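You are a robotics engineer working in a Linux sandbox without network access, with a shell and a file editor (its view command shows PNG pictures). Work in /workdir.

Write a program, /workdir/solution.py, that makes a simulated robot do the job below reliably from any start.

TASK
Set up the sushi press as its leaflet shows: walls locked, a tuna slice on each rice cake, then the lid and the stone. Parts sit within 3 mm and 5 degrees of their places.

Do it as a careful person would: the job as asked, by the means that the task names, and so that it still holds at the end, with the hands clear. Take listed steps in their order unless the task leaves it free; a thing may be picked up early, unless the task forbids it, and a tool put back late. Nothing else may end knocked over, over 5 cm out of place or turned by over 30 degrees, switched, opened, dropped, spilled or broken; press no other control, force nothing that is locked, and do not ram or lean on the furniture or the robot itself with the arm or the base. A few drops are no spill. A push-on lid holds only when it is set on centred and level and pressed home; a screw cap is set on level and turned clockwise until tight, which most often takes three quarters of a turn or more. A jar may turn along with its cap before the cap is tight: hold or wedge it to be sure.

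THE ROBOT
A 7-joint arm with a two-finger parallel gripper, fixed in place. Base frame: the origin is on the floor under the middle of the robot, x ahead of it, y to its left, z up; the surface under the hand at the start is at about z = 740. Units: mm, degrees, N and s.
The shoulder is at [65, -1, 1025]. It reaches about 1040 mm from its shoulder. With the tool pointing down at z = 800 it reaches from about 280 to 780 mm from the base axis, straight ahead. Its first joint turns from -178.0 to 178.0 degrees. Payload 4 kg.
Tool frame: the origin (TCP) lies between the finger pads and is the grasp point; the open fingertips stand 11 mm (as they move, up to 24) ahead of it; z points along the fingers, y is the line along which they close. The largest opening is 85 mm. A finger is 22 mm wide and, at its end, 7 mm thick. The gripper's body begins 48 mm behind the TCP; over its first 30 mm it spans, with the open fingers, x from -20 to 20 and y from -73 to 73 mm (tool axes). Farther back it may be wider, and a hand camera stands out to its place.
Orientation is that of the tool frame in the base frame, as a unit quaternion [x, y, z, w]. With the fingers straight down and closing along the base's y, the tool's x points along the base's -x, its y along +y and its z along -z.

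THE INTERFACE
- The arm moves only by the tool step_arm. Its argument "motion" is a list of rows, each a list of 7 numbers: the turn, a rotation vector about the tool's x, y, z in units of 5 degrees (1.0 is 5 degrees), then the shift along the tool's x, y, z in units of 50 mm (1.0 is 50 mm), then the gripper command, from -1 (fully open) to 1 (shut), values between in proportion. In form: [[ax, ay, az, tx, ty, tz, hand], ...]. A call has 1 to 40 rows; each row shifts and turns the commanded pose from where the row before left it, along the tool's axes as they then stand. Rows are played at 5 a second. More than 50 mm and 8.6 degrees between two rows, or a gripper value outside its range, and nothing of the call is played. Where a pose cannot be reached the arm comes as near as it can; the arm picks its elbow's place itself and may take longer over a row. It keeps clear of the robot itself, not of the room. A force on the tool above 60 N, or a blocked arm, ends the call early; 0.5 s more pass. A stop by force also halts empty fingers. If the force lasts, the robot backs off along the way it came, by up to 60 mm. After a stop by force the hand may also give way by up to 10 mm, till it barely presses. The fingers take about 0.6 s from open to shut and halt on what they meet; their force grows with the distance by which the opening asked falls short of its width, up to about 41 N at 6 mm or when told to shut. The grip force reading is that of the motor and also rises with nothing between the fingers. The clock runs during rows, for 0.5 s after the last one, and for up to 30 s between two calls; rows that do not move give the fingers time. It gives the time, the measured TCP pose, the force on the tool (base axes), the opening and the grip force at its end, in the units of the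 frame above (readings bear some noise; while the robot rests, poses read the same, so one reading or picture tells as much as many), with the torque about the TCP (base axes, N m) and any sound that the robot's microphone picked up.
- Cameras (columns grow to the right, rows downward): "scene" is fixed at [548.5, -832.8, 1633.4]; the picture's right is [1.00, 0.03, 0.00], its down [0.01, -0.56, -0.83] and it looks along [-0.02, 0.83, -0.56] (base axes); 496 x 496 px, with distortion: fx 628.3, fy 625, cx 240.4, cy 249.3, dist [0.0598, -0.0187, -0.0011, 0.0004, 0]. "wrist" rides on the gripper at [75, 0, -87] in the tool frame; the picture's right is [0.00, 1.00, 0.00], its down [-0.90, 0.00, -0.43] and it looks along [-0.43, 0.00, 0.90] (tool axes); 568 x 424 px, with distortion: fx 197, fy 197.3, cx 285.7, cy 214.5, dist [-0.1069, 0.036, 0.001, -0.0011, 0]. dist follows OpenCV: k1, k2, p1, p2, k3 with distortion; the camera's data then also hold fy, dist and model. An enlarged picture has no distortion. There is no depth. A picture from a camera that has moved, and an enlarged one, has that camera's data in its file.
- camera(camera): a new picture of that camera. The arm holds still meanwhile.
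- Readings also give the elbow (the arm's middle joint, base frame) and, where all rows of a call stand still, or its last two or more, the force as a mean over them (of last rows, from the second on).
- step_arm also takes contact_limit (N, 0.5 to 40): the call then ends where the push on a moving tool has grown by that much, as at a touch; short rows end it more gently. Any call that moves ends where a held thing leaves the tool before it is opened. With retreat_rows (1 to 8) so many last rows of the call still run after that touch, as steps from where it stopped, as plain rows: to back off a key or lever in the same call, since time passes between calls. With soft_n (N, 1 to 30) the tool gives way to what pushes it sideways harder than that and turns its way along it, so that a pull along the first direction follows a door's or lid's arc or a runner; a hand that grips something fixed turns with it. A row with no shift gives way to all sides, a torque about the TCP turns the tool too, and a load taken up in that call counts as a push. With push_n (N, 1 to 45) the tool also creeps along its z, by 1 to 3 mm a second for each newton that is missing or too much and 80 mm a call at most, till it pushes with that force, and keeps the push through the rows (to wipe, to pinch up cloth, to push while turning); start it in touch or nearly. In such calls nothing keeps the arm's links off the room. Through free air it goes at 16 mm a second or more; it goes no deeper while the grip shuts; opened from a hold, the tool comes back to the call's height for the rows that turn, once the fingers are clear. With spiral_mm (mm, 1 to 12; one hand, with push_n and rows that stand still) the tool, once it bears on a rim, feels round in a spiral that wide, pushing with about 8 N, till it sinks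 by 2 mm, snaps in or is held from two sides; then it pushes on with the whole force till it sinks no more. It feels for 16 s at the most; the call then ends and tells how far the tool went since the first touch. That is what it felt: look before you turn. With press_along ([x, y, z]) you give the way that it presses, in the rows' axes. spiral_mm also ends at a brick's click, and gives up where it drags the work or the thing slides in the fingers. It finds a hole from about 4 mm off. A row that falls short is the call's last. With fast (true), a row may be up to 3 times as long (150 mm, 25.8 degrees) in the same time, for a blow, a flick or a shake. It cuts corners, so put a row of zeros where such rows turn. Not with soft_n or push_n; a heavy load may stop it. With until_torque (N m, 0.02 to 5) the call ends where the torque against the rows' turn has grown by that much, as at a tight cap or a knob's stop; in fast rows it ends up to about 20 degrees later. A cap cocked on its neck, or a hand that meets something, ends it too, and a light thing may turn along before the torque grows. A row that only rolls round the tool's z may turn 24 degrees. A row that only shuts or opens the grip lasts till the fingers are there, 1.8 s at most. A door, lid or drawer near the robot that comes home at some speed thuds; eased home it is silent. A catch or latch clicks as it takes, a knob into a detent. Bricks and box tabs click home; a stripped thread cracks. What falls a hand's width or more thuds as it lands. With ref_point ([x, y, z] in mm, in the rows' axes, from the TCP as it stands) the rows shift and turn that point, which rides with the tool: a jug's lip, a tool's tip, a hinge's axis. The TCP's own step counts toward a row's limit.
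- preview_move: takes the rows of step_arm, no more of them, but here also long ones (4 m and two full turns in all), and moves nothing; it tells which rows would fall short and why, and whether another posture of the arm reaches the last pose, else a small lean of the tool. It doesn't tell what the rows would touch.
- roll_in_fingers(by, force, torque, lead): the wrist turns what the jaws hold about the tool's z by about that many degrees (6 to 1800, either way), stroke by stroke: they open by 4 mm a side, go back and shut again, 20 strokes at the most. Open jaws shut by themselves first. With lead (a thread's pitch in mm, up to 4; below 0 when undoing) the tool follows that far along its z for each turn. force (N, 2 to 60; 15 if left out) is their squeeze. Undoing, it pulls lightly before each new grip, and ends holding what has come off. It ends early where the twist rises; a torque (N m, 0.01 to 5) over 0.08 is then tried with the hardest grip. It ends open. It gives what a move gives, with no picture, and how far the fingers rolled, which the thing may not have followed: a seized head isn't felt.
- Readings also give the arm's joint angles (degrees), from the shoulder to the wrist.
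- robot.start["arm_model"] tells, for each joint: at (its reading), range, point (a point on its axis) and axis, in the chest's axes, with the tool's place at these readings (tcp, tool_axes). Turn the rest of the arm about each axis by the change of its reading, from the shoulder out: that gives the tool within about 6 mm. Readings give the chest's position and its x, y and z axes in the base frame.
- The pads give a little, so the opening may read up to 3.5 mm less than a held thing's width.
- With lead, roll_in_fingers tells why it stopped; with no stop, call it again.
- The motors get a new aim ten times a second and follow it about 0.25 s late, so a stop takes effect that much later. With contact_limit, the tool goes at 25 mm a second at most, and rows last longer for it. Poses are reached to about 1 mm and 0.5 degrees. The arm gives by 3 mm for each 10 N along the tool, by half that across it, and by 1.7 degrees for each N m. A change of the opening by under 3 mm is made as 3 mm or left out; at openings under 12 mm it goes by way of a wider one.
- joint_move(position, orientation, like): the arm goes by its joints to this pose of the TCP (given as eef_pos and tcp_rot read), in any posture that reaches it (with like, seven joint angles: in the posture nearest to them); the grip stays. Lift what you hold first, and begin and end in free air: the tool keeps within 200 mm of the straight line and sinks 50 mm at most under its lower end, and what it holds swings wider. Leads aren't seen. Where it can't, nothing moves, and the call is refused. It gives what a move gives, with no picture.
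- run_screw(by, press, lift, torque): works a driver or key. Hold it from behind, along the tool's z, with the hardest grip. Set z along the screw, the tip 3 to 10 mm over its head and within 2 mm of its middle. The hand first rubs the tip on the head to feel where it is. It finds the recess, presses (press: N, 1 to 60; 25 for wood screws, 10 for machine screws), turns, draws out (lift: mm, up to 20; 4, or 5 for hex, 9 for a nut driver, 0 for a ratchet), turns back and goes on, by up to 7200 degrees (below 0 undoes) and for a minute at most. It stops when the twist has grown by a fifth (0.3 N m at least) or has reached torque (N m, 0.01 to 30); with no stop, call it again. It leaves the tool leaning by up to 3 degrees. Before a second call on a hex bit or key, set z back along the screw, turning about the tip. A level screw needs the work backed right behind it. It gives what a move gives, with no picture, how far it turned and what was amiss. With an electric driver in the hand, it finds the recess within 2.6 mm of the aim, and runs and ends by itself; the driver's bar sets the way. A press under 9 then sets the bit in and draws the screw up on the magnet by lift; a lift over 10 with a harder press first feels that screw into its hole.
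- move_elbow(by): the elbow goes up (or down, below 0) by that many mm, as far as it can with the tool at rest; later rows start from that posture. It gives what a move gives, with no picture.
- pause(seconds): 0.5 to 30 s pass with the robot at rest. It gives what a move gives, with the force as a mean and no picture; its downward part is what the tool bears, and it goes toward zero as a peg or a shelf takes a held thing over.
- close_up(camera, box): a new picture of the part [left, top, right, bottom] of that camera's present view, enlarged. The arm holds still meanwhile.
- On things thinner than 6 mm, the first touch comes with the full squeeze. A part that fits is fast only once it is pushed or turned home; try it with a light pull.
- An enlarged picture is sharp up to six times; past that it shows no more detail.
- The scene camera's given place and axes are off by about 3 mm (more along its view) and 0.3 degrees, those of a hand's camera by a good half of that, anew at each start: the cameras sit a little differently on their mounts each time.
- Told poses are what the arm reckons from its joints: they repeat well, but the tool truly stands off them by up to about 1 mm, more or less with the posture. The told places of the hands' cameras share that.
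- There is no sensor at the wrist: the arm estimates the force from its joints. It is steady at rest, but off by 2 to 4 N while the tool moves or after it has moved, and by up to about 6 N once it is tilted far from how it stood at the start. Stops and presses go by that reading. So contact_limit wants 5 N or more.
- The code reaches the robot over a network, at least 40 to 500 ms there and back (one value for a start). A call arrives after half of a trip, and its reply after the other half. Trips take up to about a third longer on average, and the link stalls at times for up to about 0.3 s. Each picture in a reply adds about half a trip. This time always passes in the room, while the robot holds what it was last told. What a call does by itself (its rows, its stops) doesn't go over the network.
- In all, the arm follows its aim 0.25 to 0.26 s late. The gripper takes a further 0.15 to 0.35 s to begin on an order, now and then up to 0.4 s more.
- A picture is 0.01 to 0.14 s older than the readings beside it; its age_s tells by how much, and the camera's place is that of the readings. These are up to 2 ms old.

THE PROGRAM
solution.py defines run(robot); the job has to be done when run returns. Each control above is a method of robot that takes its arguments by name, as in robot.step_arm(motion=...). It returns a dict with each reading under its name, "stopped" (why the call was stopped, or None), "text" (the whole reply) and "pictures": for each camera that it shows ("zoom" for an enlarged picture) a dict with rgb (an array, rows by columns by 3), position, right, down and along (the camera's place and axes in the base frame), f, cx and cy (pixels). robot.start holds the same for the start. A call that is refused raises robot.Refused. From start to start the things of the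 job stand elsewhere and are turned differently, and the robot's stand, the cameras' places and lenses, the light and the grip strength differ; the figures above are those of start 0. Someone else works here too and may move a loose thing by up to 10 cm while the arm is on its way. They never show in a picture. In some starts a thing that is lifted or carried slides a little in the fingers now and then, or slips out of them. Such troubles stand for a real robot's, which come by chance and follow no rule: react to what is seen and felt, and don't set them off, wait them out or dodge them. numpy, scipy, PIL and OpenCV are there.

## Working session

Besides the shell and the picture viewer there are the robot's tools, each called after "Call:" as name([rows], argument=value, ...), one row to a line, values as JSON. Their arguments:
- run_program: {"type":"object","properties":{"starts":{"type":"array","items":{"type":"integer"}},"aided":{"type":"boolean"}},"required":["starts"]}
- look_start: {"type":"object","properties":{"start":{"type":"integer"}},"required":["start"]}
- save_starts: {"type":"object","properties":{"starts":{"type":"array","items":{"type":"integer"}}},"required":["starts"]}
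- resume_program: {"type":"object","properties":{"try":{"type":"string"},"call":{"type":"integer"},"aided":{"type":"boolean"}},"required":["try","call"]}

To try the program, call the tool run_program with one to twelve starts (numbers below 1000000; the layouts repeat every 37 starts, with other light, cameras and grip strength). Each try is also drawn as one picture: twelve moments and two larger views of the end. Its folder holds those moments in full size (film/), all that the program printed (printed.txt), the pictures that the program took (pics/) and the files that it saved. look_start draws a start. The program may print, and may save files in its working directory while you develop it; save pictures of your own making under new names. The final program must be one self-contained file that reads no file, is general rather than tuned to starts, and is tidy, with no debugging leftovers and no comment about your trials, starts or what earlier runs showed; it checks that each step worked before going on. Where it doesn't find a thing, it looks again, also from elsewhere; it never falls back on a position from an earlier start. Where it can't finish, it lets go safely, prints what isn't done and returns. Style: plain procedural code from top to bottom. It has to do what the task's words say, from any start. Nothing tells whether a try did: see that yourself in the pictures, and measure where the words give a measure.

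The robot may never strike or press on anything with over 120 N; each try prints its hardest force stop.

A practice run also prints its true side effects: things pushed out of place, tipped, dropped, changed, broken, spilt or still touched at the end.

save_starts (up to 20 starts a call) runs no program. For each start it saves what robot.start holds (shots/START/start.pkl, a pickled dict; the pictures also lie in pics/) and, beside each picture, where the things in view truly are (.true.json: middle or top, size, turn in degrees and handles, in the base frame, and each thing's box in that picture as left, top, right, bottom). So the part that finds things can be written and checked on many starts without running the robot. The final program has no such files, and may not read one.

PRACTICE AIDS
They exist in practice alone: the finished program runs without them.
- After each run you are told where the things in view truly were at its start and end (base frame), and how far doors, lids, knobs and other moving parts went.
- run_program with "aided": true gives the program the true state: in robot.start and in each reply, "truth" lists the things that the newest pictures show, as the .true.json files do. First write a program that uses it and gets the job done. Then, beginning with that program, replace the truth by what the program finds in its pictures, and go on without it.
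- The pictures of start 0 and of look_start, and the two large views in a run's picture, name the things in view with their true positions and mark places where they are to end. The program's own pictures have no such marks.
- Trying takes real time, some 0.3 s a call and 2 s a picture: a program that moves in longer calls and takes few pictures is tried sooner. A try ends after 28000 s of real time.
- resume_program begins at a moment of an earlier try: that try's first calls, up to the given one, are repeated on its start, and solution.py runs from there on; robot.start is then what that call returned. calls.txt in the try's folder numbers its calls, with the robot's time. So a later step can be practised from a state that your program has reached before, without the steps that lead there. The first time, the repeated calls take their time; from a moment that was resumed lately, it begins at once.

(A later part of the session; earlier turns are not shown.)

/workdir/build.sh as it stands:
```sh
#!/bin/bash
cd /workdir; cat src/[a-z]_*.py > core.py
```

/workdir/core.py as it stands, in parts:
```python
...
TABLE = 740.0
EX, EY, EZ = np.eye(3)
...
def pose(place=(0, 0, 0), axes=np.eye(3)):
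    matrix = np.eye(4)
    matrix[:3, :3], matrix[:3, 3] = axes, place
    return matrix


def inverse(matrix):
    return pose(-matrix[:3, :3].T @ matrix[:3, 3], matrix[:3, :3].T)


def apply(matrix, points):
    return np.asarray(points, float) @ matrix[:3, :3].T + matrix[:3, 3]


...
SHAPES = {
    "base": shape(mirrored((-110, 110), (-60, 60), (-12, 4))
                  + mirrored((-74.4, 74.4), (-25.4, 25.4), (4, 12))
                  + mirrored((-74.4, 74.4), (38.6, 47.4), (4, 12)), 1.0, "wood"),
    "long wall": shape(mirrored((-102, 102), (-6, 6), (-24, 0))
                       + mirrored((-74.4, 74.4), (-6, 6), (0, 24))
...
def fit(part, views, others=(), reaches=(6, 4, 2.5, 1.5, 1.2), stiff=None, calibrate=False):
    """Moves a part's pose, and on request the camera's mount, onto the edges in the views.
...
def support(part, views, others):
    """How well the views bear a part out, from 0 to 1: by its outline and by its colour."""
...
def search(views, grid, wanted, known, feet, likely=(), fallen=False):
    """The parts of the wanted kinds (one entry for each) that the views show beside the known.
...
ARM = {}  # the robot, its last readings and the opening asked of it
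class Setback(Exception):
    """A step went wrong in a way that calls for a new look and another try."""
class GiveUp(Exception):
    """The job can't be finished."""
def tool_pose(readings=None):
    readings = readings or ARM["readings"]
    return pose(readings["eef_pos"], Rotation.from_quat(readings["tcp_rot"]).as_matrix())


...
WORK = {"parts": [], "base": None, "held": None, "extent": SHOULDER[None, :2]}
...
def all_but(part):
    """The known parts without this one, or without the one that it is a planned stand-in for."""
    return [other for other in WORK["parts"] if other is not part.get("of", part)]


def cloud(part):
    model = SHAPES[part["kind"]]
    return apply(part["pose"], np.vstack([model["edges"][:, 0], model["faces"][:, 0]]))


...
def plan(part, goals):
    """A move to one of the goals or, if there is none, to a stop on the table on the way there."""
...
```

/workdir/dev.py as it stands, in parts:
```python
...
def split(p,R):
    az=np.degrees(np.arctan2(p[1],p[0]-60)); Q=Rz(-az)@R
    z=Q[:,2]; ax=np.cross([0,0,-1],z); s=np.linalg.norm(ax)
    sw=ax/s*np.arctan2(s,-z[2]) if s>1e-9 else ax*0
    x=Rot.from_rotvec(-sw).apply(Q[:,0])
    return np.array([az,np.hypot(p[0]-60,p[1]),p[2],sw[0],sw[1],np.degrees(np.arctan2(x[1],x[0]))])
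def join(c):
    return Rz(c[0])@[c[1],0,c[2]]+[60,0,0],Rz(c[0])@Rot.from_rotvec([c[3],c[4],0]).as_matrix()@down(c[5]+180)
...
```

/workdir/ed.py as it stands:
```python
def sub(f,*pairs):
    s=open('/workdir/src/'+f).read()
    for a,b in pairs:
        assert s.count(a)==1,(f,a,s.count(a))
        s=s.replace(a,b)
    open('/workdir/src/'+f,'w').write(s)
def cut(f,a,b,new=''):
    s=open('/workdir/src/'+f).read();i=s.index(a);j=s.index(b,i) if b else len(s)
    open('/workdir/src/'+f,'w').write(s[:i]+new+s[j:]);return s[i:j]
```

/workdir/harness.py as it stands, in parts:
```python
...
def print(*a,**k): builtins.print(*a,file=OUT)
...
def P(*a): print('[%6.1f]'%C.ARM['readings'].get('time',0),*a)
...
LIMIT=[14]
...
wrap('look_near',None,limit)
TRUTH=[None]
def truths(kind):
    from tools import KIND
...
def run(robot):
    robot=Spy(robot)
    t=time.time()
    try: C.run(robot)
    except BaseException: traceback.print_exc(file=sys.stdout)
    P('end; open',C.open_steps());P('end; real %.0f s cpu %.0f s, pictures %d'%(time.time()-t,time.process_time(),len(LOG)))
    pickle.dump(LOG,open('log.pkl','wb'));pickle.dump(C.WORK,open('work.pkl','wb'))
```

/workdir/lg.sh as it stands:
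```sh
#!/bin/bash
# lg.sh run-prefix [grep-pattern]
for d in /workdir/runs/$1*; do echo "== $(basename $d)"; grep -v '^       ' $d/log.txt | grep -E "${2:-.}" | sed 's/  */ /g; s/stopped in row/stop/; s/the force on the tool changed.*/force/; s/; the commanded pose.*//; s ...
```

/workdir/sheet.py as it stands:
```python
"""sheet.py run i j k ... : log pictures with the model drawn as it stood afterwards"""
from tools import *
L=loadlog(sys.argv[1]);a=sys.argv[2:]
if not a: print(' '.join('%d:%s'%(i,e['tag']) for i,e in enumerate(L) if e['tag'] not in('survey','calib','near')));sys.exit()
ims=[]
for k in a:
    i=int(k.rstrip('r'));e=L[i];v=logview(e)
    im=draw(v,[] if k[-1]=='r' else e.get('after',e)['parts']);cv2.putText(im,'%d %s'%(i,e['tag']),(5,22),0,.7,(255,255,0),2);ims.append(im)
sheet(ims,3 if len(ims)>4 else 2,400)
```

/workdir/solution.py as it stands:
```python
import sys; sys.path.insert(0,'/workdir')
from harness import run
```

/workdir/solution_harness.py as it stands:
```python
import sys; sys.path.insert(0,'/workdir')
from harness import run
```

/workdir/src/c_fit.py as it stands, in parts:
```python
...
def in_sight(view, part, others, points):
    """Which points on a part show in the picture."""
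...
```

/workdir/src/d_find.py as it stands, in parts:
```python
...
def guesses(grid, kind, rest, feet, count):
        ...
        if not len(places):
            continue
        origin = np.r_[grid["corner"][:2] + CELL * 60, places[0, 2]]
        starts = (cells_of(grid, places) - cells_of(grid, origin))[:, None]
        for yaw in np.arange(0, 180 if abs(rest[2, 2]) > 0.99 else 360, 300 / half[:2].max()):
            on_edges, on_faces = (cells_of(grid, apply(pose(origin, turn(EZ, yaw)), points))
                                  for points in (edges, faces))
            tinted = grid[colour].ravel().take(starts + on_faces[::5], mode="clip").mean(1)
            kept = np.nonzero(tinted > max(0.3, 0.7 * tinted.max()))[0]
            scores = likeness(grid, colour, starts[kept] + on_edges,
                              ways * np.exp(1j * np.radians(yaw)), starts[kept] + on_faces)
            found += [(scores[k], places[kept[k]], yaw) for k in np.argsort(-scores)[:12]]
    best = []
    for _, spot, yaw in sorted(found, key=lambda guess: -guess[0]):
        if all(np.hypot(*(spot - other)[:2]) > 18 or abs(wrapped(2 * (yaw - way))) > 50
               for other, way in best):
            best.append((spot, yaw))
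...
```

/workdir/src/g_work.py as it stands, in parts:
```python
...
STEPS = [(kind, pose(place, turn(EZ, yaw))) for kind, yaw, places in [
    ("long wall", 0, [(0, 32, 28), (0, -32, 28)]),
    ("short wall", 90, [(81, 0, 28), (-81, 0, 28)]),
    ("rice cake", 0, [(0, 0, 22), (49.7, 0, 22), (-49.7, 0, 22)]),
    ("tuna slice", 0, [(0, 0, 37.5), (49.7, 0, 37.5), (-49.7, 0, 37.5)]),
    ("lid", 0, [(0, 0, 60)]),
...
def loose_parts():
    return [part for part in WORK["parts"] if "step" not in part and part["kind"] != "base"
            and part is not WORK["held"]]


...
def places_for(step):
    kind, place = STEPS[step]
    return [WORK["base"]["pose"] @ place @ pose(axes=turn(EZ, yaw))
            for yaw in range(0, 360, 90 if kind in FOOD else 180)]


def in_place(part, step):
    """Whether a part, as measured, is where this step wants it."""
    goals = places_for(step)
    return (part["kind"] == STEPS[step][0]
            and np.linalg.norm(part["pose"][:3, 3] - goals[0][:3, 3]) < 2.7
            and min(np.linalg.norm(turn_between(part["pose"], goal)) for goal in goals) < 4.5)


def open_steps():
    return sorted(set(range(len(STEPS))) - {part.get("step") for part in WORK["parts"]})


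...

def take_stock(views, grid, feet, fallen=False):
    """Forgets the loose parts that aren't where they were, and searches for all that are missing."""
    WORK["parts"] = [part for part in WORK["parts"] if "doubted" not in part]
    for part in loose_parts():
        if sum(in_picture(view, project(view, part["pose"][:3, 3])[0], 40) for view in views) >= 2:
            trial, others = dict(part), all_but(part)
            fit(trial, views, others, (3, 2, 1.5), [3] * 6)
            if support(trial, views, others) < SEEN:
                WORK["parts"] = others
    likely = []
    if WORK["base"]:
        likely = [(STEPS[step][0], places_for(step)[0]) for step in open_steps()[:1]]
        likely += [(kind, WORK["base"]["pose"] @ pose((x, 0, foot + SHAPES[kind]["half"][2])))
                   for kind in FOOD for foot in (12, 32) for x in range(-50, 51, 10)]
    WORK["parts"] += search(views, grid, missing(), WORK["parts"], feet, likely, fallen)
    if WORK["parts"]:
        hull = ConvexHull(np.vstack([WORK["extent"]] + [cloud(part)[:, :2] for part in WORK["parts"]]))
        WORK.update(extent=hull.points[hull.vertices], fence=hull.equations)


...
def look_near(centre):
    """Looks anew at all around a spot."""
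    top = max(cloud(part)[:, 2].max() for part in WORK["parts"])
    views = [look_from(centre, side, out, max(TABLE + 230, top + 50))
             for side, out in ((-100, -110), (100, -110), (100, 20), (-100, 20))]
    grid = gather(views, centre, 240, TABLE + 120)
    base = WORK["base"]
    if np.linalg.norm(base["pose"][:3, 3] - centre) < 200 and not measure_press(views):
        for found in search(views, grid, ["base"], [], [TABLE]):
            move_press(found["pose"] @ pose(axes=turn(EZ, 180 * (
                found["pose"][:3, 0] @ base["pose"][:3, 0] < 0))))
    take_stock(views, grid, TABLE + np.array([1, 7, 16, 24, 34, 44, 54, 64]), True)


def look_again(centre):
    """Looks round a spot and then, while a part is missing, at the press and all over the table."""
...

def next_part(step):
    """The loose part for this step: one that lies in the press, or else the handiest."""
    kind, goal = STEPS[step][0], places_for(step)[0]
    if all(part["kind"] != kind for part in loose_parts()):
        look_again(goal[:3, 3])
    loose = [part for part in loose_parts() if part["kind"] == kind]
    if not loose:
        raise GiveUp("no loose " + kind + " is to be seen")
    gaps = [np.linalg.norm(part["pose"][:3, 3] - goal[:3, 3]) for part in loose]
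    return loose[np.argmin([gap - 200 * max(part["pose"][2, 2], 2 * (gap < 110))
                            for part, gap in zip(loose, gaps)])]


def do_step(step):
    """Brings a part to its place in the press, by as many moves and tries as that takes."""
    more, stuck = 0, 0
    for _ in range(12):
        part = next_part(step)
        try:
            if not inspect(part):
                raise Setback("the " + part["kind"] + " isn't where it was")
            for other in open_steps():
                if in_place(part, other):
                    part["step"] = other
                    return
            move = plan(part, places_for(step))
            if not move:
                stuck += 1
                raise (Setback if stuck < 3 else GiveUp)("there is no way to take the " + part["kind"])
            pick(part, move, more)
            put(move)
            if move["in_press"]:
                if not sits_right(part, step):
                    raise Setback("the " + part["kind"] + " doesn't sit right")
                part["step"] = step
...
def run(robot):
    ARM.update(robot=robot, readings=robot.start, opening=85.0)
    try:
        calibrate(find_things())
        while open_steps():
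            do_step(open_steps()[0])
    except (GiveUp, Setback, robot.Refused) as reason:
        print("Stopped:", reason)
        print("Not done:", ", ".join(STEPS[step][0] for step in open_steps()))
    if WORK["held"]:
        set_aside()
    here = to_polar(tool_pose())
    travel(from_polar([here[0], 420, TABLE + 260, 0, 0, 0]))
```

```bash
cd /workdir && grep -A7 'start 9' /tmp/t5.txt | cut -c1-170; python3 - <<'E'
from ed import *
sub('d_find.py',('tinted > max(0.3, 0.7 * tinted.max())','tinted > 0.3'))
E
./build.sh; python3 t5.py 9 31 | cut -c1-170
```

```text
== start 9 times 3.9 8.6 found 12 truth 13
  base        [s0.91/0.74 d5.0 y-0.0 t0.1]  | wrong: 0.37/0.00
  lid         [s0.93/0.66 d4.8 y0.3 t-0.4]  | wrong: 0.90/0.00
  long wall   [s0.91/0.71 d4.4 y-0.1 t0.6] [s0.91/0.70 d3.9 y-0.1 t1.3]  | wrong: 0.89/0.00
  rice cake   [s0.96/0.88 d4.4 y0.4 t1.1] [s0.96/0.63 d4.4 y-0.1 t1.0] [s0.93/0.53 d4.7 y-0.3 t3.8]  | wrong: 0.58/0.00
  short wall  [s0.96/0.84 d4.7 y-0.0 t0.5] [s0.96/0.73 d4.6 y0.2 t-0.1]  | wrong: 0.79/0.00
  stone       [s0.90/0.58 d4.1 y-0.1 t0.7]  | wrong: 0.48/0.00
  tuna slice  [s0.99/0.51 d4.9 y0.1 t0.2] [s0.98/0.47 d4.6 y0.8 t2.7]  | wrong: 0.32/0.00
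== start 9 times 4.1 9.8 found 13 truth 13
  base        [s0.91/0.74 d5.0 y-0.0 t0.1]  | wrong: 0.41/0.00
  lid         [s0.93/0.66 d4.8 y0.3 t-0.4]  | wrong: 0.90/0.00
  long wall   [s0.91/0.71 d4.4 y-0.1 t0.6] [s0.91/0.70 d3.9 y-0.1 t1.3]  | wrong: 0.89/0.00
  rice cake   [s0.96/0.88 d4.4 y0.4 t1.1] [s0.96/0.63 d4.4 y-0.1 t1.0] [s0.93/0.53 d4.7 y-0.3 t3.8]  | wrong: 0.58/0.00
  short wall  [s0.96/0.84 d4.7 y-0.0 t0.5] [s0.96/0.73 d4.6 y0.2 t-0.1]  | wrong: 0.79/0.00
  stone       [s0.90/0.58 d4.1 y-0.1 t0.7]  | wrong: 0.48/0.00
  tuna slice  [s0.99/0.51 d4.9 y0.1 t0.2] [s0.98/0.47 d4.6 y0.8 t2.7] [s0.96/0.48 d4.4 y-0.5 t0.9] 
== start 31 times 3.9 9.4 found 13 truth 13
  base        [s0.83/0.73 d2.1 y-0.2 t0.4]  | wrong: 0.31/0.00
  lid         [s0.79/0.55 d3.0 y0.1 t2.0]  | wrong: 0.78/0.00
  long wall   [s0.86/0.76 d2.8 y-0.1 t2.2] [s0.85/0.72 d2.5 y-0.1 t1.9]  | wrong: 0.80/0.00
  rice cake   [s0.88/0.83 d1.9 y-0.5 t0.5] [s0.86/0.87 d2.4 y0.0 t0.3] [s0.86/0.83 d1.9 y-0.2 t0.9]  | wrong: 0.52/0.00
  short wall  [s0.86/0.78 d2.7 y0.3 t0.8] [s0.82/0.78 d3.0 y0.1 t0.5]  | wrong: 0.67/0.00
  stone       [s0.86/0.46 d2.1 y0.6 t-0.9]  | wrong: 0.33/0.00
  tuna slice  [s0.96/0.73 d2.5 y-0.5 t3.0] [s0.93/0.73 d3.4 y-0.1 t2.1] [s0.91/0.51 d3.6 y1.2 t6.2 BAD] 
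```

```bash
cd /workdir && cat > /tmp/e3.py <<'E'
import sys; sys.path.insert(0,'/workdir')
from ed import *
cut('g_work.py','def next_part(step):','def do_step','''def astray():
    """The loose parts that lie on the press or in it."""
    back = inverse(WORK["base"]["pose"])
    return [part for part in loose_parts()
            if (abs(apply(back, cloud(part))[:, :2]) < [104, 52]).all(1).any()]


def next_part(step):
    """The topmost part that is astray on the press, or else the handiest one for this step."""
    kind, goal = STEPS[step][0], places_for(step)[0][:3, 3]
    if all(part["kind"] != kind for part in loose_parts()):
        look_again(goal)
    loose = [part for part in loose_parts() if part["kind"] == kind]
    if not loose:
        raise GiveUp("no loose " + kind + " is to be seen")
    if astray():
        return max(astray(), key=lambda part: part["pose"][2, 3])
    return min(loose, key=lambda part: np.linalg.norm(part["pose"][:3, 3] - goal)
               - 200 * max(part["pose"][2, 2], 2 * abs(part["pose"][2, 0])))


''')
sub('g_work.py',('''            move = plan(part, places_for(step))
''','''            clear = part["kind"] == STEPS[step][0] and len(astray()) < 2
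            move = plan(part, places_for(step) if clear else [])
'''),
('''def do_step(step):
    """Brings a part to its place in the press, by as many moves and tries as that takes."""
    more, stuck = 0, 0
    for _ in range(12):
        part = next_part(step)
''','''def do_step():
    """Brings the next part to its place in the press, by as many moves and tries as that takes."""
    more, stuck = 0, 0
    for _ in range(16):
        step = open_steps()[0]
        part = next_part(step)
'''),
('''        while open_steps():
            do_step(open_steps()[0])
''','''        for _ in range(2 * len(STEPS)):
            if open_steps():
                do_step()
'''),
('''    except (GiveUp, Setback, robot.Refused) as reason:
        print("Stopped:", reason)
''','''    except (GiveUp, Setback, robot.Refused) as reason:
        print("Stopped:", reason)
    if open_steps():
'''),
('''def take_stock(views''','''def check_placed(views):
    """Takes for loose again what was put in place, is uncovered, and now shows elsewhere."""
    for part in [part for part in WORK["parts"] if "step" in part]:
        faces, others, trial = SHAPES[part["kind"]]["faces"], all_but(part), dict(part)
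        top = apply(part["pose"], faces[faces[:, 1, 2] > 0.5, 0] + 0.4 * EZ)
        if np.mean([in_sight(view, part, others, top) for view in views]) > 0.4:
            fit(trial, views, others, (4, 3, 2, 1.2, 1), [2, 2, 5, 5, 5, 2])
            rating = support(trial, views, others)
            if rating < 0.4 or (rating > 0.75 and not in_place(trial, part["step"], 1.15)):
                print("The", part["kind"], "has left its place")
                part["doubted"] = part.pop("step")


def take_stock(views'''),
('''def in_place(part, step):''','''def in_place(part, step, slack=1.0):'''),
('goals[0][:3, 3]) < 2.7','goals[0][:3, 3]) < 2.7 * slack'),('for goal in goals) < 4.5)','for goal in goals) < 4.5 * slack)'),
('''    take_stock(views, grid, TABLE + np.array([1, 7, 16, 24, 34, 44, 54, 64]), True)
''','''    feet = TABLE + np.array([1, 7, 16, 24, 34, 44, 54, 64])
    take_stock(views, grid, feet, True)
    check_placed(views)
    if any("doubted" in part for part in WORK["parts"]):
        take_stock(views, grid, feet, True)
'''))
E
python3 /tmp/e3.py && ./build.sh && python3 - <<'E'
s=open('/workdir/harness.py').read()
s=s.replace("TRUTH=[None]\n","""CHAOS=dict(p=0,kinds=None,left=0)
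import random
_follow=C.follow
def follow(path):
    h=C.WORK['held']
    if h and len(path)>8 and TAG[0]=='put' and CHAOS['left']>0 and (not CHAOS['kinds'] or h['kind'] in CHAOS['kinds']) and not CHAOS.get('done')==len(C.open_steps()):
        B=C.inverse(C.WORK['base']['pose'])
        ks=[k for k,t in enumerate(path) if (abs((B@t@C.inverse(h['grip']))[:2,3])<[110,65]).all()]
        if ks and random.random()<CHAOS['p']:
            k=random.choice(ks[:max(2,len(ks)//2)]);CHAOS['left']-=1;CHAOS['done']=len(C.open_steps())
            _follow(path[:k+1]);P('CHAOS drop',h['kind'],(B@C.tool_pose()@C.inverse(h['grip']))[:3,3])
            w=C.ARM['opening'];so(C.ARM['readings']['gripper_width']+8);so(w)
            raise C.Setback('the held thing left the tool')
    return _follow(path)
C.follow=follow;so=C.set_opening
TRUTH=[None]
""")
open('/workdir/harness.py','w').write(s)
E
cat > solution_chaos.py <<'E'
import sys; sys.path.insert(0,'/workdir')
import harness
from harness import run
harness.CHAOS.update(p=1,left=8,kinds=None);harness.LIMIT[0]=24
E
cat > sm.py <<'E'
"""sm.py RUNPREFIX: one-line-per-start summary of harness logs"""
import glob,sys,re,numpy as np
for d in sorted(glob.glob('/workdir/runs/%s*'%sys.argv[1])):
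    out=[];rows=open(d+'/log.txt').read().splitlines()
    for l in rows:
        m=re.search(r'SITS (\d+) .* (True|False) rel \[(.*?)\] rot \[(.*?)\] s(\S+)',l)
        if m:
            k=int(m[1]);p=np.array(m[3].split(),float);r=np.array(m[4].split(),float)
            g=[(0,32,28),(0,-32,28),(81,0,28),(-81,0,28),(0,0,22),(50,0,22),(-50,0,22),(0,0,37.5),(50,0,37.5),(-50,0,37.5),(0,0,60),(0,0,81.5)][k]
            r[2]=(r[2]+45)%90-45
            out.append('%d:%.1f/%.0f%s'%(k,np.linalg.norm(p-g),np.linalg.norm(r),'' if m[2]=='True' else '!'))
        elif re.match('Trying|Stopped|Not done|The ',l): out.append('<'+re.sub('Trying again: |the |stopped in |; .*','',l)[:42]+'>')
        elif 'CHAOS' in l: out.append('DROP')
        elif 'plan False' in l: out.append('via')
        elif 'end; real' in l: out.append(l.split('end;')[1])
    print(d.split('/')[-1],' '.join(out))
E
python3 sm.py 022; cp solution_harness.py solution.py
```

```text
022_start0 0:0.5/0 1:0.5/0 via 2:0.8/0 via 3:1.2/0 4:0.5/0 <rice cake doesn't show in fingers> 5:0.8/0 6:0.7/0 7:0.5/0 8:0.8/0 9:0.2/1 10:1.1/0 11:1.0/0  real 470 s cpu 35 s, pictures 99
022_start22 0:0.5/0 via via 1:0.2/0 2:0.5/0 3:0.8/0 4:0.9/0 <row 12: held thing left tool> <rice cake isn't where it was> <rice cake isn't where it was> <rice cake isn't where it was> <rice cake doesn't show in fingers> 5:1.3/0 6:0.4/0 7:0.4/0 8:1.3/2 9:2.3/0 10:1.6/1 11:0.6/0  real 628 s cpu 44 s, pictures 127
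```

Call:
run_program(starts=[2,31,23,7], aided=true)

```text
start 2: the program ran to its end; ended at 493 s after 339 calls; force stops 0; side effects: none; picture: runs/024_start2/film.png
truly, at the start (base frame, mm): press base middle [575.0, 243.0, 752.0], turned -17.0 degrees; long press wall middle [476.0, 540.0, 772.0], turned -45.0 degrees; short press wall middle [308.0, 556.0, 770.0], turned 126.0 degrees; long press wall middle [444.0, 508.0, 772.0], turned -45.0 degrees; short press wall middle [591.0, 472.0, 764.0], turned -128.0 degrees; rice cake middle [666.0, 54.0, 754.0], turned -42.0 degrees; tuna slice middle [725.0, 0.0, 749.0], turned -42.0 degrees; rice cake middle [714.0, 107.0, 754.0], turned -42.0 degrees; tuna slice middle [773.0, 53.0, 749.0], turned -42.0 degrees; rice cake middle [763.0, 160.0, 754.0], turned -42.0 degrees; tuna slice middle [822.0, 107.0, 749.0], turned -42.0 degrees; press lid middle [230.0, 481.0, 762.0], turned -130.0 degrees; press stone middle [391.0, 327.0, 770.0], turned 56.0 degrees; sushi plate middle [744.0, 80.0, 744.0], turned -42.0 degrees
truly, at the end (base frame, mm): press base middle [575.0, 244.0, 752.0], turned -18.0 degrees; long press wall middle [585.0, 274.0, 780.0], turned -18.0 degrees; short press wall middle [652.0, 219.0, 780.0], turned 72.0 degrees; long press wall middle [565.0, 213.0, 780.0], turned -18.0 degrees; short press wall middle [498.0, 269.0, 780.0], turned -108.0 degrees; press lid middle [576.0, 243.0, 812.0], turned 163.0 degrees; press stone middle [577.0, 244.0, 833.0], turned -18.0 degrees; draining board middle [405.0, 469.0, 747.0], turned -45.0 degrees; sushi plate middle [744.0, 80.0, 744.0], turned -42.0 degrees
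[336] Trying again: the tuna slice doesn't show in the fingers

start 31: the program ran to its end; ended at 502 s after 378 calls; force stops 0; side effects: none; picture: runs/024_start31/film.png
truly, at the start (base frame, mm): press base middle [488.0, -180.0, 752.0], turned 7.0 degrees; long press wall middle [568.0, 95.0, 772.0], turned -90.0 degrees; short press wall middle [478.0, 155.0, 772.0], turned -90.0 degrees; long press wall middle [541.0, 59.0, 772.0], turned -91.0 degrees; short press wall middle [445.0, 49.0, 772.0], turned -93.0 degrees; rice cake middle [410.0, -405.0, 754.0], turned -85.0 degrees; tuna slice middle [416.0, -485.0, 749.0], turned -85.0 degrees; rice cake middle [481.0, -399.0, 754.0], turned -85.0 degrees; tuna slice middle [488.0, -479.0, 749.0], turned -85.0 degrees; rice cake middle [553.0, -393.0, 754.0], turned -85.0 degrees; tuna slice middle [559.0, -473.0, 749.0], turned -85.0 degrees; press lid middle [350.0, 156.0, 765.0], turned -79.0 degrees; press stone middle [353.0, -37.0, 768.0], turned -89.0 degrees; draining board middle [468.0, 95.0, 747.0], turned -90.0 degrees; grinder nut middle [478.0, 410.0, 893.0], turned -90.0 degrees; grinder head middle [478.0, 410.0, 865.0], turned -90.0 degrees
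truly, at the end (base frame, mm): press base middle [488.0, -180.0, 752.0], turned 7.0 degrees; long press wall middle [492.0, -212.0, 780.0], turned -173.0 degrees; short press wall middle [408.0, -189.0, 780.0], turned 97.0 degrees; long press wall middle [484.0, -149.0, 780.0], turned -173.0 degrees; short press wall middle [569.0, -171.0, 780.0], turned 97.0 degrees; press lid middle [488.0, -180.0, 812.0], turned -173.0 degrees; press stone middle [489.0, -180.0, 833.0], turned 7.0 degrees; draining board middle [468.0, 95.0, 747.0], turned -90.0 degrees; sushi plate middle [485.0, -439.0, 744.0], turned -85.0 degrees
[241] Trying again: stopped in row 3: the held thing left the tool; the commanded pose is now th
[273] Trying again: stopped in row 3: the held thing left the tool; the commanded pose is now th
[407] Trying again: stopped in row 1: the held thing left the tool; the commanded pose is now th

start 23: the program ran to its end; ended at 481 s after 265 calls; force stops 0; side effects: none; picture: runs/024_start23/film.png
truly, at the start (base frame, mm): press base middle [624.0, 277.0, 752.0], turned 180.0 degrees; long press wall middle [528.0, 582.0, 746.0], turned -46.0 degrees; short press wall middle [360.0, 521.0, 772.0], turned -42.0 degrees; long press wall middle [435.0, 514.0, 772.0], turned -42.0 degrees; short press wall middle [450.0, 441.0, 772.0], turned -42.0 degrees; rice cake middle [674.0, 35.0, 754.0], turned -43.0 degrees; tuna slice middle [733.0, -20.0, 749.0], turned -43.0 degrees; rice cake middle [723.0, 88.0, 754.0], turned -43.0 degrees; tuna slice middle [782.0, 33.0, 749.0], turned -43.0 degrees; rice cake middle [772.0, 140.0, 754.0], turned -43.0 degrees; tuna slice middle [831.0, 86.0, 749.0], turned -43.0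 degrees; press lid middle [257.0, 471.0, 765.0], turned 77.0 degrees; press stone middle [409.0, 332.0, 770.0], turned -64.0 degrees; draining board middle [398.0, 473.0, 747.0], turned -42.0 degrees; grinder nut middle [190.0, 699.0, 893.0], turned -45.0 degrees
truly, at the end (base frame, mm): press base middle [624.0, 277.0, 752.0], turned 180.0 degrees; long press wall middle [567.0, 124.0, 842.0], turned 180.0 degrees; short press wall middle [360.0, 521.0, 772.0], turned -42.0 degrees; long press wall middle [624.0, 309.0, 780.0], turned -180.0 degrees; short press wall middle [450.0, 441.0, 772.0], turned -42.0 degrees; rice cake middle [674.0, 35.0, 754.0], turned -43.0 degrees; tuna slice middle [733.0, -20.0, 749.0], turned -43.0 degrees; rice cake middle [723.0, 88.0, 754.0], turned -43.0 degrees; tuna slice middle [782.0, 33.0, 749.0], turned -43.0 degrees; rice cake middle [772.0, 140.0, 754.0], turned -43.0 degrees; tuna slice middle [831.0, 86.0, 749.0], turned -43.0 degrees; press lid middle [257.0, 471.0, 765.0], turned 77.0 degrees; press stone middle [409.0, 332.0, 770.0], turned -64.0 degrees; sushi plate middle [753.0, 60.0, 744.0], turned -43.0 degrees
[138] Trying again: the arm doesn't get to its pose
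[175] Trying again: there is no way to take the long wall
[230] Trying again: the arm doesn't get to its pose
[472] Stopped: no loose long wall is to be seen
[472] Not done: long wall, short wall, short wall, rice cake, rice cake, rice cake, tuna slice,

start 7: the program ran to its end; ended at 574 s after 360 calls; force stops 0; side effects: none; picture: runs/024_start7/film.png
truly, at the start (base frame, mm): press base middle [462.0, -147.0, 752.0], turned -160.0 degrees; long press wall middle [567.0, 142.0, 772.0], turned -91.0 degrees; short press wall middle [315.0, 215.0, 746.0], turned 87.0 degrees; long press wall middle [522.0, 143.0, 772.0], turned -91.0 degrees; short press wall middle [476.0, 84.0, 772.0], turned -91.0 degrees; rice cake middle [373.0, -365.0, 754.0], turned -80.0 degrees; tuna slice middle [387.0, -444.0, 749.0], turned -80.0 degrees; rice cake middle [443.0, -352.0, 754.0], turned -80.0 degrees; tuna slice middle [458.0, -431.0, 749.0], turned -80.0 degrees; rice cake middle [514.0, -339.0, 754.0], turned -80.0 degrees; tuna slice middle [528.0, -418.0, 749.0], turned -80.0 degrees; press lid middle [398.0, 182.0, 765.0], turned -91.0 degrees; press stone middle [360.0, 22.0, 769.0], turned 130.0 degrees; draining board middle [467.0, 144.0, 747.0], turned -91.0 degrees; box leaflet middle [842.0, 40.0, 873.0], turned -90.0 degrees; grinder nut middle [478.0, 460.0, 893.0], turned -90.0 degrees
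truly, at the end (base frame, mm): press base middle [461.0, -146.0, 752.0], turned -160.0 degrees; long press wall middle [472.0, -177.0, 780.0], turned -160.0 degrees; short press wall middle [385.0, -175.0, 780.0], turned 110.0 degrees; long press wall middle [450.0, -116.0, 780.0], turned -160.0 degrees; short press wall middle [538.0, -119.0, 780.0], turned 110.0 degrees; press lid middle [462.0, -147.0, 812.0], turned -160.0 degrees; press stone middle [461.0, -146.0, 833.0], turned -160.0 degrees; sushi plate middle [450.0, -391.0, 744.0], turned -80.0 degrees; draining board middle [467.0, 144.0, 747.0], turned -91.0 degrees
[372] Trying again: the rice cake isn't where it was
```

```bash
cd /workdir; python3 sm.py 024
```

```text
024_start2 0:0.5/0 1:0.5/0 2:0.9/0 3:1.1/0 4:0.9/0 5:0.8/0 6:0.8/0 <tuna slice doesn't show in fingers> 8:0.7/1 9:1.6/0 10:0.7/0 11:1.2/0  real 415 s cpu 32 s, pictures 88
024_start23 0:0.2/0 via via <arm doesn't get to its pose> <there is no way to take long wall> via via <arm doesn't get to its pose> <Stopped: no loose long wall is to be seen> <Not done: long wall, short wall, short wal>  real 499 s cpu 201 s, pictures 113
024_start31 0:0.9/0 1:0.6/0 2:0.7/0 3:1.8/0 4:1.6/0 <row 3: held thing left tool> <row 3: held thing left tool> 5:1.6/0 6:1.1/0 7:1.8/0 8:1.4/1 <row 1: held thing left tool> 9:1.6/1 10:1.6/0 11:1.3/1  real 441 s cpu 45 s, pictures 106
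024_start7 0:0.4/0 1:0.9/0 2:0.7/0 via via 3:1.0/0 4:2.2/0 5:1.5/0 <rice cake isn't where it was> 6:1.0/0 7:0.6/0 8:1.6/1 9:1.2/1 10:2.1/0 11:0.9/0  real 474 s cpu 40 s, pictures 96
```

```bash
cd /workdir; ./lg.sh 024_start23 '.' 175 | sed -n '12,60p' | grep -vE 'missing|opening|press True'; ./lg.sh 024_start2/ '^\[ 3[2-7]' 150 | grep -vE 'missing|press True' | head -20;  ./lg.sh 024_start31 '^\[ (2[3-7]|40)' 150 | grep -E 'opening|STOP|in hand|feel'
```

```text
[ 93.9] SITS 0 long wall True rel [-0.06 32.19 27.92] rot [0.14 0.28 0.3 ] s0.97 TRUE-fit [-0.2 -0.4 0. ] yaw -180 tilt 0
[ 98.0] inspect long wall True [527.93 582.74 746.72] yaw 134.15 tilt 88.84 s0.93
[ 98.0] plan False cpu 0.9 cost 35.5 width 48 open 60 release 60 lift 0.0 grip [47.22 19.26 0. ] from [ 55. 754. 766. 37. -8. -100.] to [ 14. 504. 795. -13. -51. -14.]
[ 107.4] feel short 0.57 side [-0.05 0.12 -0.62] F [-1.9, -0.6, -2.0] 
[ 107.4] hover [528.31 582.09 746.64] yaw 134.13 tilt 88.85 s0.94 TRUE-fit [-0.3 -0.1 -0.6] yaw -46 tilt 90 
[ 117.5] in hand True s0.72 TRUE-fit [-1.1 -0.1 0.4] yaw -132 tilt 89 slid(tool) [0.69 0.07 0.66] [-0.04 -0.2 -0.02] w 48.4 f 21.7 
[ 122.6] feel short 13.78 side [ -0.31 -0.01 -13.78] F [-1.8, -0.8, -0.8] stop 4: force
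[ 131.8] inspect long wall True [568.05 124.9 843.04] yaw 30.33 tilt 89.99 s0.97
[ 131.8] plan False cpu 0.2 cost 13.4 width 12 open 30 release 24 lift 0.0 grip [-7.1 0. 27.1] from [ 17. 532. 850. -42. 15. 70.] to [ 14. 516. 791. -11. -44. -14.]
Trying again: the arm doesn't get to its pose
[ 144.4] look_near [568.2 125.16 843.01] cpu 27
[ 175.2] inspect long wall True [618.45 274.42 776.4 ] yaw 178.98 tilt 89.66 s0.62
[ 175.2] plan None cpu 5.0 None
Trying again: there is no way to take the long wall
[ 188.2] look_near [618.45 274.42 776.4 ] cpu 3
[ 195.8] inspect long wall True [467.69 148.05 746.54] yaw 167.57 tilt 90.00 s0.89
[ 195.8] plan False cpu 0.8 cost 31.9 width 48 open 66 release 60 lift 0.0 grip [-18.49 18.49 0. ] from [ 19. 449. 765. 23. 39. -31.] to [ 14. 505. 860. -11. -44. -14.]
[ 203.7] feel short -0.17 side [-0.15 -0.43 0.29] F [-1.9, -0.2, -0.5] 
[ 203.7] hover [468.39 147.85 746.41] yaw 167.57 tilt 89.99 s0.72 TRUE-fit [-0.4 0.1 -0.4] yaw 168 tilt 90 
[ 212.1] in hand True s0.93 TRUE-fit [ 0.7 0.1 -0.9] yaw -117 tilt 91 slid(tool) [ 0.07 0.13 -0.3 ] [-0.18 -0.21 -0.12] w 47.9 f 22.1 
[ 216.7] feel short 14.70 side [ 0.06 0.34 -14.72] F [-1.6, -1.6, -0.5] stop 4: force
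[ 224.1] inspect long wall True [567.21 124.68 842.71] yaw -33.24 tilt 90.00 s0.97
[ 224.1] plan False cpu 0.2 cost 13.4 width 12 open 30 release 24 lift 0.0 grip [-7.1 0. 27.1] from [ 17. 529. 850. -43. 13. 73.] to [ 14. 516. 791. -11. -44. -14.]
Trying again: the arm doesn't get to its pose
[ 238.3] look_near [567.25 125.03 842.73] cpu 29
[ 275.2] look_near [624.48 277.66 751.82] cpu 28
[ 363.6] look_near [624.44 245.35 779.73] cpu 29
[ 400.1] look_near [624.46 277.43 751.75] cpu 27
== calls.txt
== film
== film.png
== log.pkl
== log.txt
== o020_inspect.jpg
== o021_inspect.jpg
== o022_hover.jpg
== o023_put.jpg
== o024_sits.jpg
== o025_inspect.jpg
== o026_inspect.jpg
== o027_hover.jpg
== o028_put.jpg
== o029_sits.jpg
== o030_inspect.jpg
== o031_inspect.jpg
== o032_hover.jpg
== o033_put.jpg
== o034_sits.jpg
[ 236.3] feel short 0.42 side [ 0.27 -0.75 -0.42] F [-0.8, 1.3, 0.4] 
[ 237.4] opening 48.6 -> 48.8 0.0
[ 238.8] opening 44.4 -> 38.4 10.0
[ 241.1] STOP stop 3: the held thing left the tool
[ 241.1] in hand True s0.58 TRUE-fit [-0.8 1.5 -3.7] yaw -85 tilt 0 slid(tool) [ 0.97 -0.02 12.33] [-0.09 -0.01 -0.13] w 44.4 f 0.1 
[ 246.4] feel short -0.03 side [ 0.24 -0.74 0.03] F [-0.4, 2.2, 3.1] 
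[ 247.4] opening 58.4 -> 58.5 0.0
[ 267.4] feel short 0.08 side [-0.46 0.14 -0.08] F [-1.0, 1.3, 2.0] 
[ 268.6] opening 48.2 -> 48.5 0.0
[ 269.5] opening 44.0 -> 44.9 1.2
[ 272.6] STOP stop 3: the held thing left the tool
[ 272.6] in hand False s0.10 TRUE-fit [ 1.9 -0.3 -15.7] yaw -85 tilt 0 slid(tool) [0. 0. 0.] [0. 0. 0.] w 34.9 f 0.0 
[ 274.1] opening 48.9 -> 48.8 0.1
[ 404.1] feel short -0.06 side [ 0.09 -0.68 0.05] F [-1.0, 1.5, 1.8] 
[ 405.3] opening 44.55 -> 42.3 19.4
[ 407.3] STOP stop 1: the held thing left the tool
[ 407.3] in hand True s0.94 TRUE-fit [ 0.8 0.7 -0.5] yaw -86 tilt 0 slid(tool) [0.19 0.15 0.21] [ 0.28 0.08 -0.06] w 45.6 f 1.4 grep: /workdir/runs/024_start2/calls.txt/log.txt: Not a directory
grep: /workdir/runs/024_start2/film/log.txt: No such file or directory
grep: /workdir/runs/024_start2/film.png/log.txt: Not a directory
grep: /workdir/runs/024_start2/log.pkl/log.txt: Not a directory
grep: /workdir/runs/024_start2/log.txt/log.txt: Not a directory
grep: /workdir/runs/024_start2/o020_inspect.jpg/log.txt: Not a directory
grep: /workdir/runs/024_start2/o021_inspect.jpg/log.txt: Not a directory
grep: /workdir/runs/024_start2/o022_hover.jpg/log.txt: Not a directory
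grep: /workdir/runs/024_start2/o023_put.jpg/log.txt: Not a directory
grep: /workdir/runs/024_start2/o024_sits.jpg/log.txt: Not a directory
grep: /workdir/runs/024_start2/o025_inspect.jpg/log.txt: Not a directory
grep: /workdir/runs/024_start2/o026_inspect.jpg/log.txt: Not a directory
grep: /workdir/runs/024_start2/o027_hover.jpg/log.txt: Not a directory
grep: /workdir/runs/024_start2/o028_put.jpg/log.txt: Not a directory
grep: /workdir/runs/024_start2/o029_sits.jpg/log.txt: Not a directory
grep: /workdir/runs/024_start2/o030_inspect.jpg/log.txt: Not a directory
grep: /workdir/runs/024_start2/o031_inspect.jpg/log.txt: Not a directory
grep: /workdir/runs/024_start2/o032_hover.jpg/log.txt: Not a directory
grep: /workdir/runs/024_start2/o033_put.jpg/log.txt: Not a directory
grep: /workdir/runs/024_start2/o034_sits.jpg/log.txt: Not a directory
grep: /workdir/runs/024_start2/o035_inspect.jpg/log.txt: Not a directory
grep: /workdir/runs/024_start2/o036_inspect.jpg/log.txt: Not a directory
grep: /workdir/runs/024_start2/o037_hover.jpg/log.txt: Not a directory
grep: /workdir/runs/024_start2/o038_put.jpg/log.txt: Not a directory
grep: /workdir/runs/024_start2/o039_sits.jpg/log.txt: Not a directory
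grep: /workdir/runs/024_start2/o040_inspect.jpg/log.txt: Not a directory
grep: /workdir/runs/024_start2/o041_inspect.jpg/log.txt: Not a directory
grep: /workdir/runs/024_start2/o042_hover.jpg/log.txt: Not a directory
grep: /workdir/runs/024_start2/o043_put.jpg/log.txt: Not a directory
grep: /workdir/runs/024_start2/o044_put.jpg/log.txt: Not a directory
grep: /workdir/runs/024_start2/o045_sits.jpg/log.txt: Not a directory
grep: /workdir/runs/024_start2/o046_inspect.jpg/log.txt: Not a directory
grep: /workdir/runs/024_start2/o047_inspect.jpg/log.txt: Not a directory
grep: /workdir/runs/024_start2/o048_hover.jpg/log.txt: Not a directory
grep: /workdir/runs/024_start2/o049_put.jpg/log.txt: Not a directory
grep: /workdir/runs/024_start2/o050_sits.jpg/log.txt: Not a directory
grep: /workdir/runs/024_start2/o051_inspect.jpg/log.txt: Not a directory
grep: /workdir/runs/024_start2/o052_inspect.jpg/log.txt: Not a directory
grep: /workdir/runs/024_start2/o053_hover.jpg/log.txt: Not a directory
grep: /workdir/runs/024_start2/o054_put.jpg/log.txt: Not a directory
grep: /workdir/runs/024_start2/o055_sits.jpg/log.txt: Not a directory
grep: /workdir/runs/024_start2/o056_inspect.jpg/log.txt: Not a directory
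grep: /workdir/runs/024_start2/o057_inspect.jpg/log.txt: Not a directory
grep: /workdir/runs/024_start2/o058_hover.jpg/log.txt: Not a directory
grep: /workdir/runs/024_start2/o059_put.jpg/log.txt: Not a directory
grep: /workdir/runs/024_start2/o060_put.jpg/log.txt: Not a directory
grep: /workdir/runs/024_start2/o061_put.jpg/log.txt: Not a directory
grep: /workdir/runs/024_start2/o062_near.jpg/log.txt: Not a directory
grep: /workdir/runs/024_start2/o063_near.jpg/log.txt: Not a directory
grep: /workdir/runs/024_start2/o064_near.jpg/log.txt: Not a directory
grep: /workdir/runs/024_start2/o065_near.jpg/log.txt: Not a directory
grep: /workdir/runs/024_start2/o066_inspect.jpg/log.txt: Not a directory
grep: /workdir/runs/024_start2/o067_inspect.jpg/log.txt: Not a directory
grep: /workdir/runs/024_start2/o068_inspect.jpg/log.txt: Not a directory
grep: /workdir/runs/024_start2/o069_inspect.jpg/log.txt: Not a directory
grep: /workdir/runs/024_start2/o070_hover.jpg/log.txt: Not a directory
grep: /workdir/runs/024_start2/o071_put.jpg/log.txt: Not a directory
grep: /workdir/runs/024_start2/o072_sits.jpg/log.txt: Not a directory
grep: /workdir/runs/024_start2/o073_inspect.jpg/log.txt: Not a directory
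grep: /workdir/runs/024_start2/o074_inspect.jpg/log.txt: Not a directory
grep: /workdir/runs/024_start2/o075_hover.jpg/log.txt: Not a directory
grep: /workdir/runs/024_start2/o076_put.jpg/log.txt: Not a directory
grep: /workdir/runs/024_start2/o077_sits.jpg/log.txt: Not a directory
grep: /workdir/runs/024_start2/o078_inspect.jpg/log.txt: Not a directory
grep: /workdir/runs/024_start2/o079_inspect.jpg/log.txt: Not a directory
grep: /workdir/runs/024_start2/o080_hover.jpg/log.txt: Not a directory
grep: /workdir/runs/024_start2/o081_put.jpg/log.txt: Not a directory
grep: /workdir/runs/024_start2/o082_sits.jpg/log.txt: Not a directory
grep: /workdir/runs/024_start2/o083_inspect.jpg/log.txt: Not a directory
grep: /workdir/runs/024_start2/o084_inspect.jpg/log.txt: Not a directory
grep: /workdir/runs/024_start2/o085_hover.jpg/log.txt: Not a directory
grep: /workdir/runs/024_start2/o086_put.jpg/log.txt: Not a directory
grep: /workdir/runs/024_start2/o087_sits.jpg/log.txt: Not a directory
grep: /workdir/runs/024_start2/pics/log.txt: No such file or directory
grep: /workdir/runs/024_start2/plan022.pkl/log.txt: Not a directory
grep: /workdir/runs/024_start2/plan027.pkl/log.txt: Not a directory
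grep: /workdir/runs/024_start2/plan032.pkl/log.txt: Not a directory
grep: /workdir/runs/024_start2/plan037.pkl/log.txt: Not a directory
grep: /workdir/runs/024_start2/plan042.pkl/log.txt: Not a directory
grep: /workdir/runs/024_start2/plan048.pkl/log.txt: Not a directory
grep: /workdir/runs/024_start2/plan053.pkl/log.txt: Not a directory
grep: /workdir/runs/024_start2/plan058.pkl/log.txt: Not a directory
grep: /workdir/runs/024_start2/plan070.pkl/log.txt: Not a directory
grep: /workdir/runs/024_start2/plan075.pkl/log.txt: Not a directory
grep: /workdir/runs/024_start2/plan080.pkl/log.txt: Not a directory
grep: /workdir/runs/024_start2/plan085.pkl/log.txt: Not a directory
grep: /workdir/runs/024_start2/printed.txt/log.txt: Not a directory
grep: /workdir/runs/024_start2/solution.py/log.txt: Not a directory
grep: /workdir/runs/024_start2/work.pkl/log.txt: Not a directory
```

```bash
cd /workdir && cat > lg.sh <<'E'
#!/bin/bash
# lg.sh run-prefix [grep-pattern] [width]   (an exact folder name selects only that run)
D=$(ls -d /workdir/runs/$1 2>/dev/null || ls -d /workdir/runs/$1*)
for d in $D; do echo "== $(basename $d)"; grep -v '^       ' $d/log.txt | grep -E "${2:-.}" | sed 's/  */ /g; s/stopped in row/stop/; s/the force on the tool changed.*/force/; s/; the commanded pose.*//; s/joints.*//' | cut -c1-${3:-170}; done | head -${N:-60}
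E
./lg.sh 024_start2 '^\[ 3[2-6]' 150 | grep -vE 'missing|press True' | head -16; sed -n '/^8[0-9] /p;/^9[0-9] /p' runs/024_start23/calls.txt | paste -sd' '; python3 sheet.py 024_start23 28 30 31 32 35; cp /tmp/a.png /tmp/b.png;  python3 sheet.py 024_start2 58 59r 60r 67
```

```text
== 024_start2
[ 320.7] opening 54.0 -> 54.4 0.0
[ 322.0] opening 44.55 -> 45.4 1.6
[ 328.1] in hand True s0.94 TRUE-fit [-0.1 -0.8 -1.2] yaw -18 tilt 0 slid(tool) [-0.42 -0.05 0.41] [-0.19 0.07 -0.21] w 45.4 f 1.8 
[ 333.9] feel short 2.06 side [ 0.37 -0.22 -2.07] F [-0.7, 0.4, 5.1] 
[ 336.1] in hand False s0.03 TRUE-fit [ -1.6 1. -34.5] yaw -17 tilt 0 slid(tool) [0. 0. 0.] [0. 0. 0.] w 44.3 f 0.0 
[ 336.1] in hand False s0.02 TRUE-fit [ -1.6 1. -34.5] yaw -17 tilt 0 slid(tool) [0. 0. 0.] [0. 0. 0.] w 44.3 f 0.0 
[ 343.1] feel short -0.40 side [-0.34 0.52 0.4 ] F [0.1, 1.1, 0.4] 
[ 344.4] opening 58.3 -> 58.3 0.0
[ 355.2] look_near [562.59 107.43 746.1 ] cpu 2
[ 361.3] inspect tuna slice True [574.06 245.57 790.61] yaw 162.78 tilt 0.00 s0.97
[ 366.3] inspect tuna slice True [724.9 1.03 749.53] yaw 47.73 tilt 0.00 s0.97
[ 366.3] plan True cpu 0.4 cost 6.8 width 46 open 64 release 58 lift 17.6 grip [ 0. 0. 19.84] from [ 0. 665. 769. -0. -0. -42.] to [ 29. 536. 827. 0. 
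80 131.8 s step_arm 81 131.8 s close_up 82 134.8 s step_arm 83 134.9 s close_up 84 135.7 s step_arm 85 136.5 s step_arm 86 137.2 s step_arm 87 138.0 s step_arm 88 138.8 s step_arm 89 138.8 s close_up 90 140.8 s step_arm 91 140.9 s close_up 92 142.3 s step_arm 93 142.4 s close_up 94 144.4 s step_arm 95 144.5 s close_up 96 173.5 s step_arm 97 173.6 s close_up 98 175.2 s step_arm 99 175.2 s close_up
```

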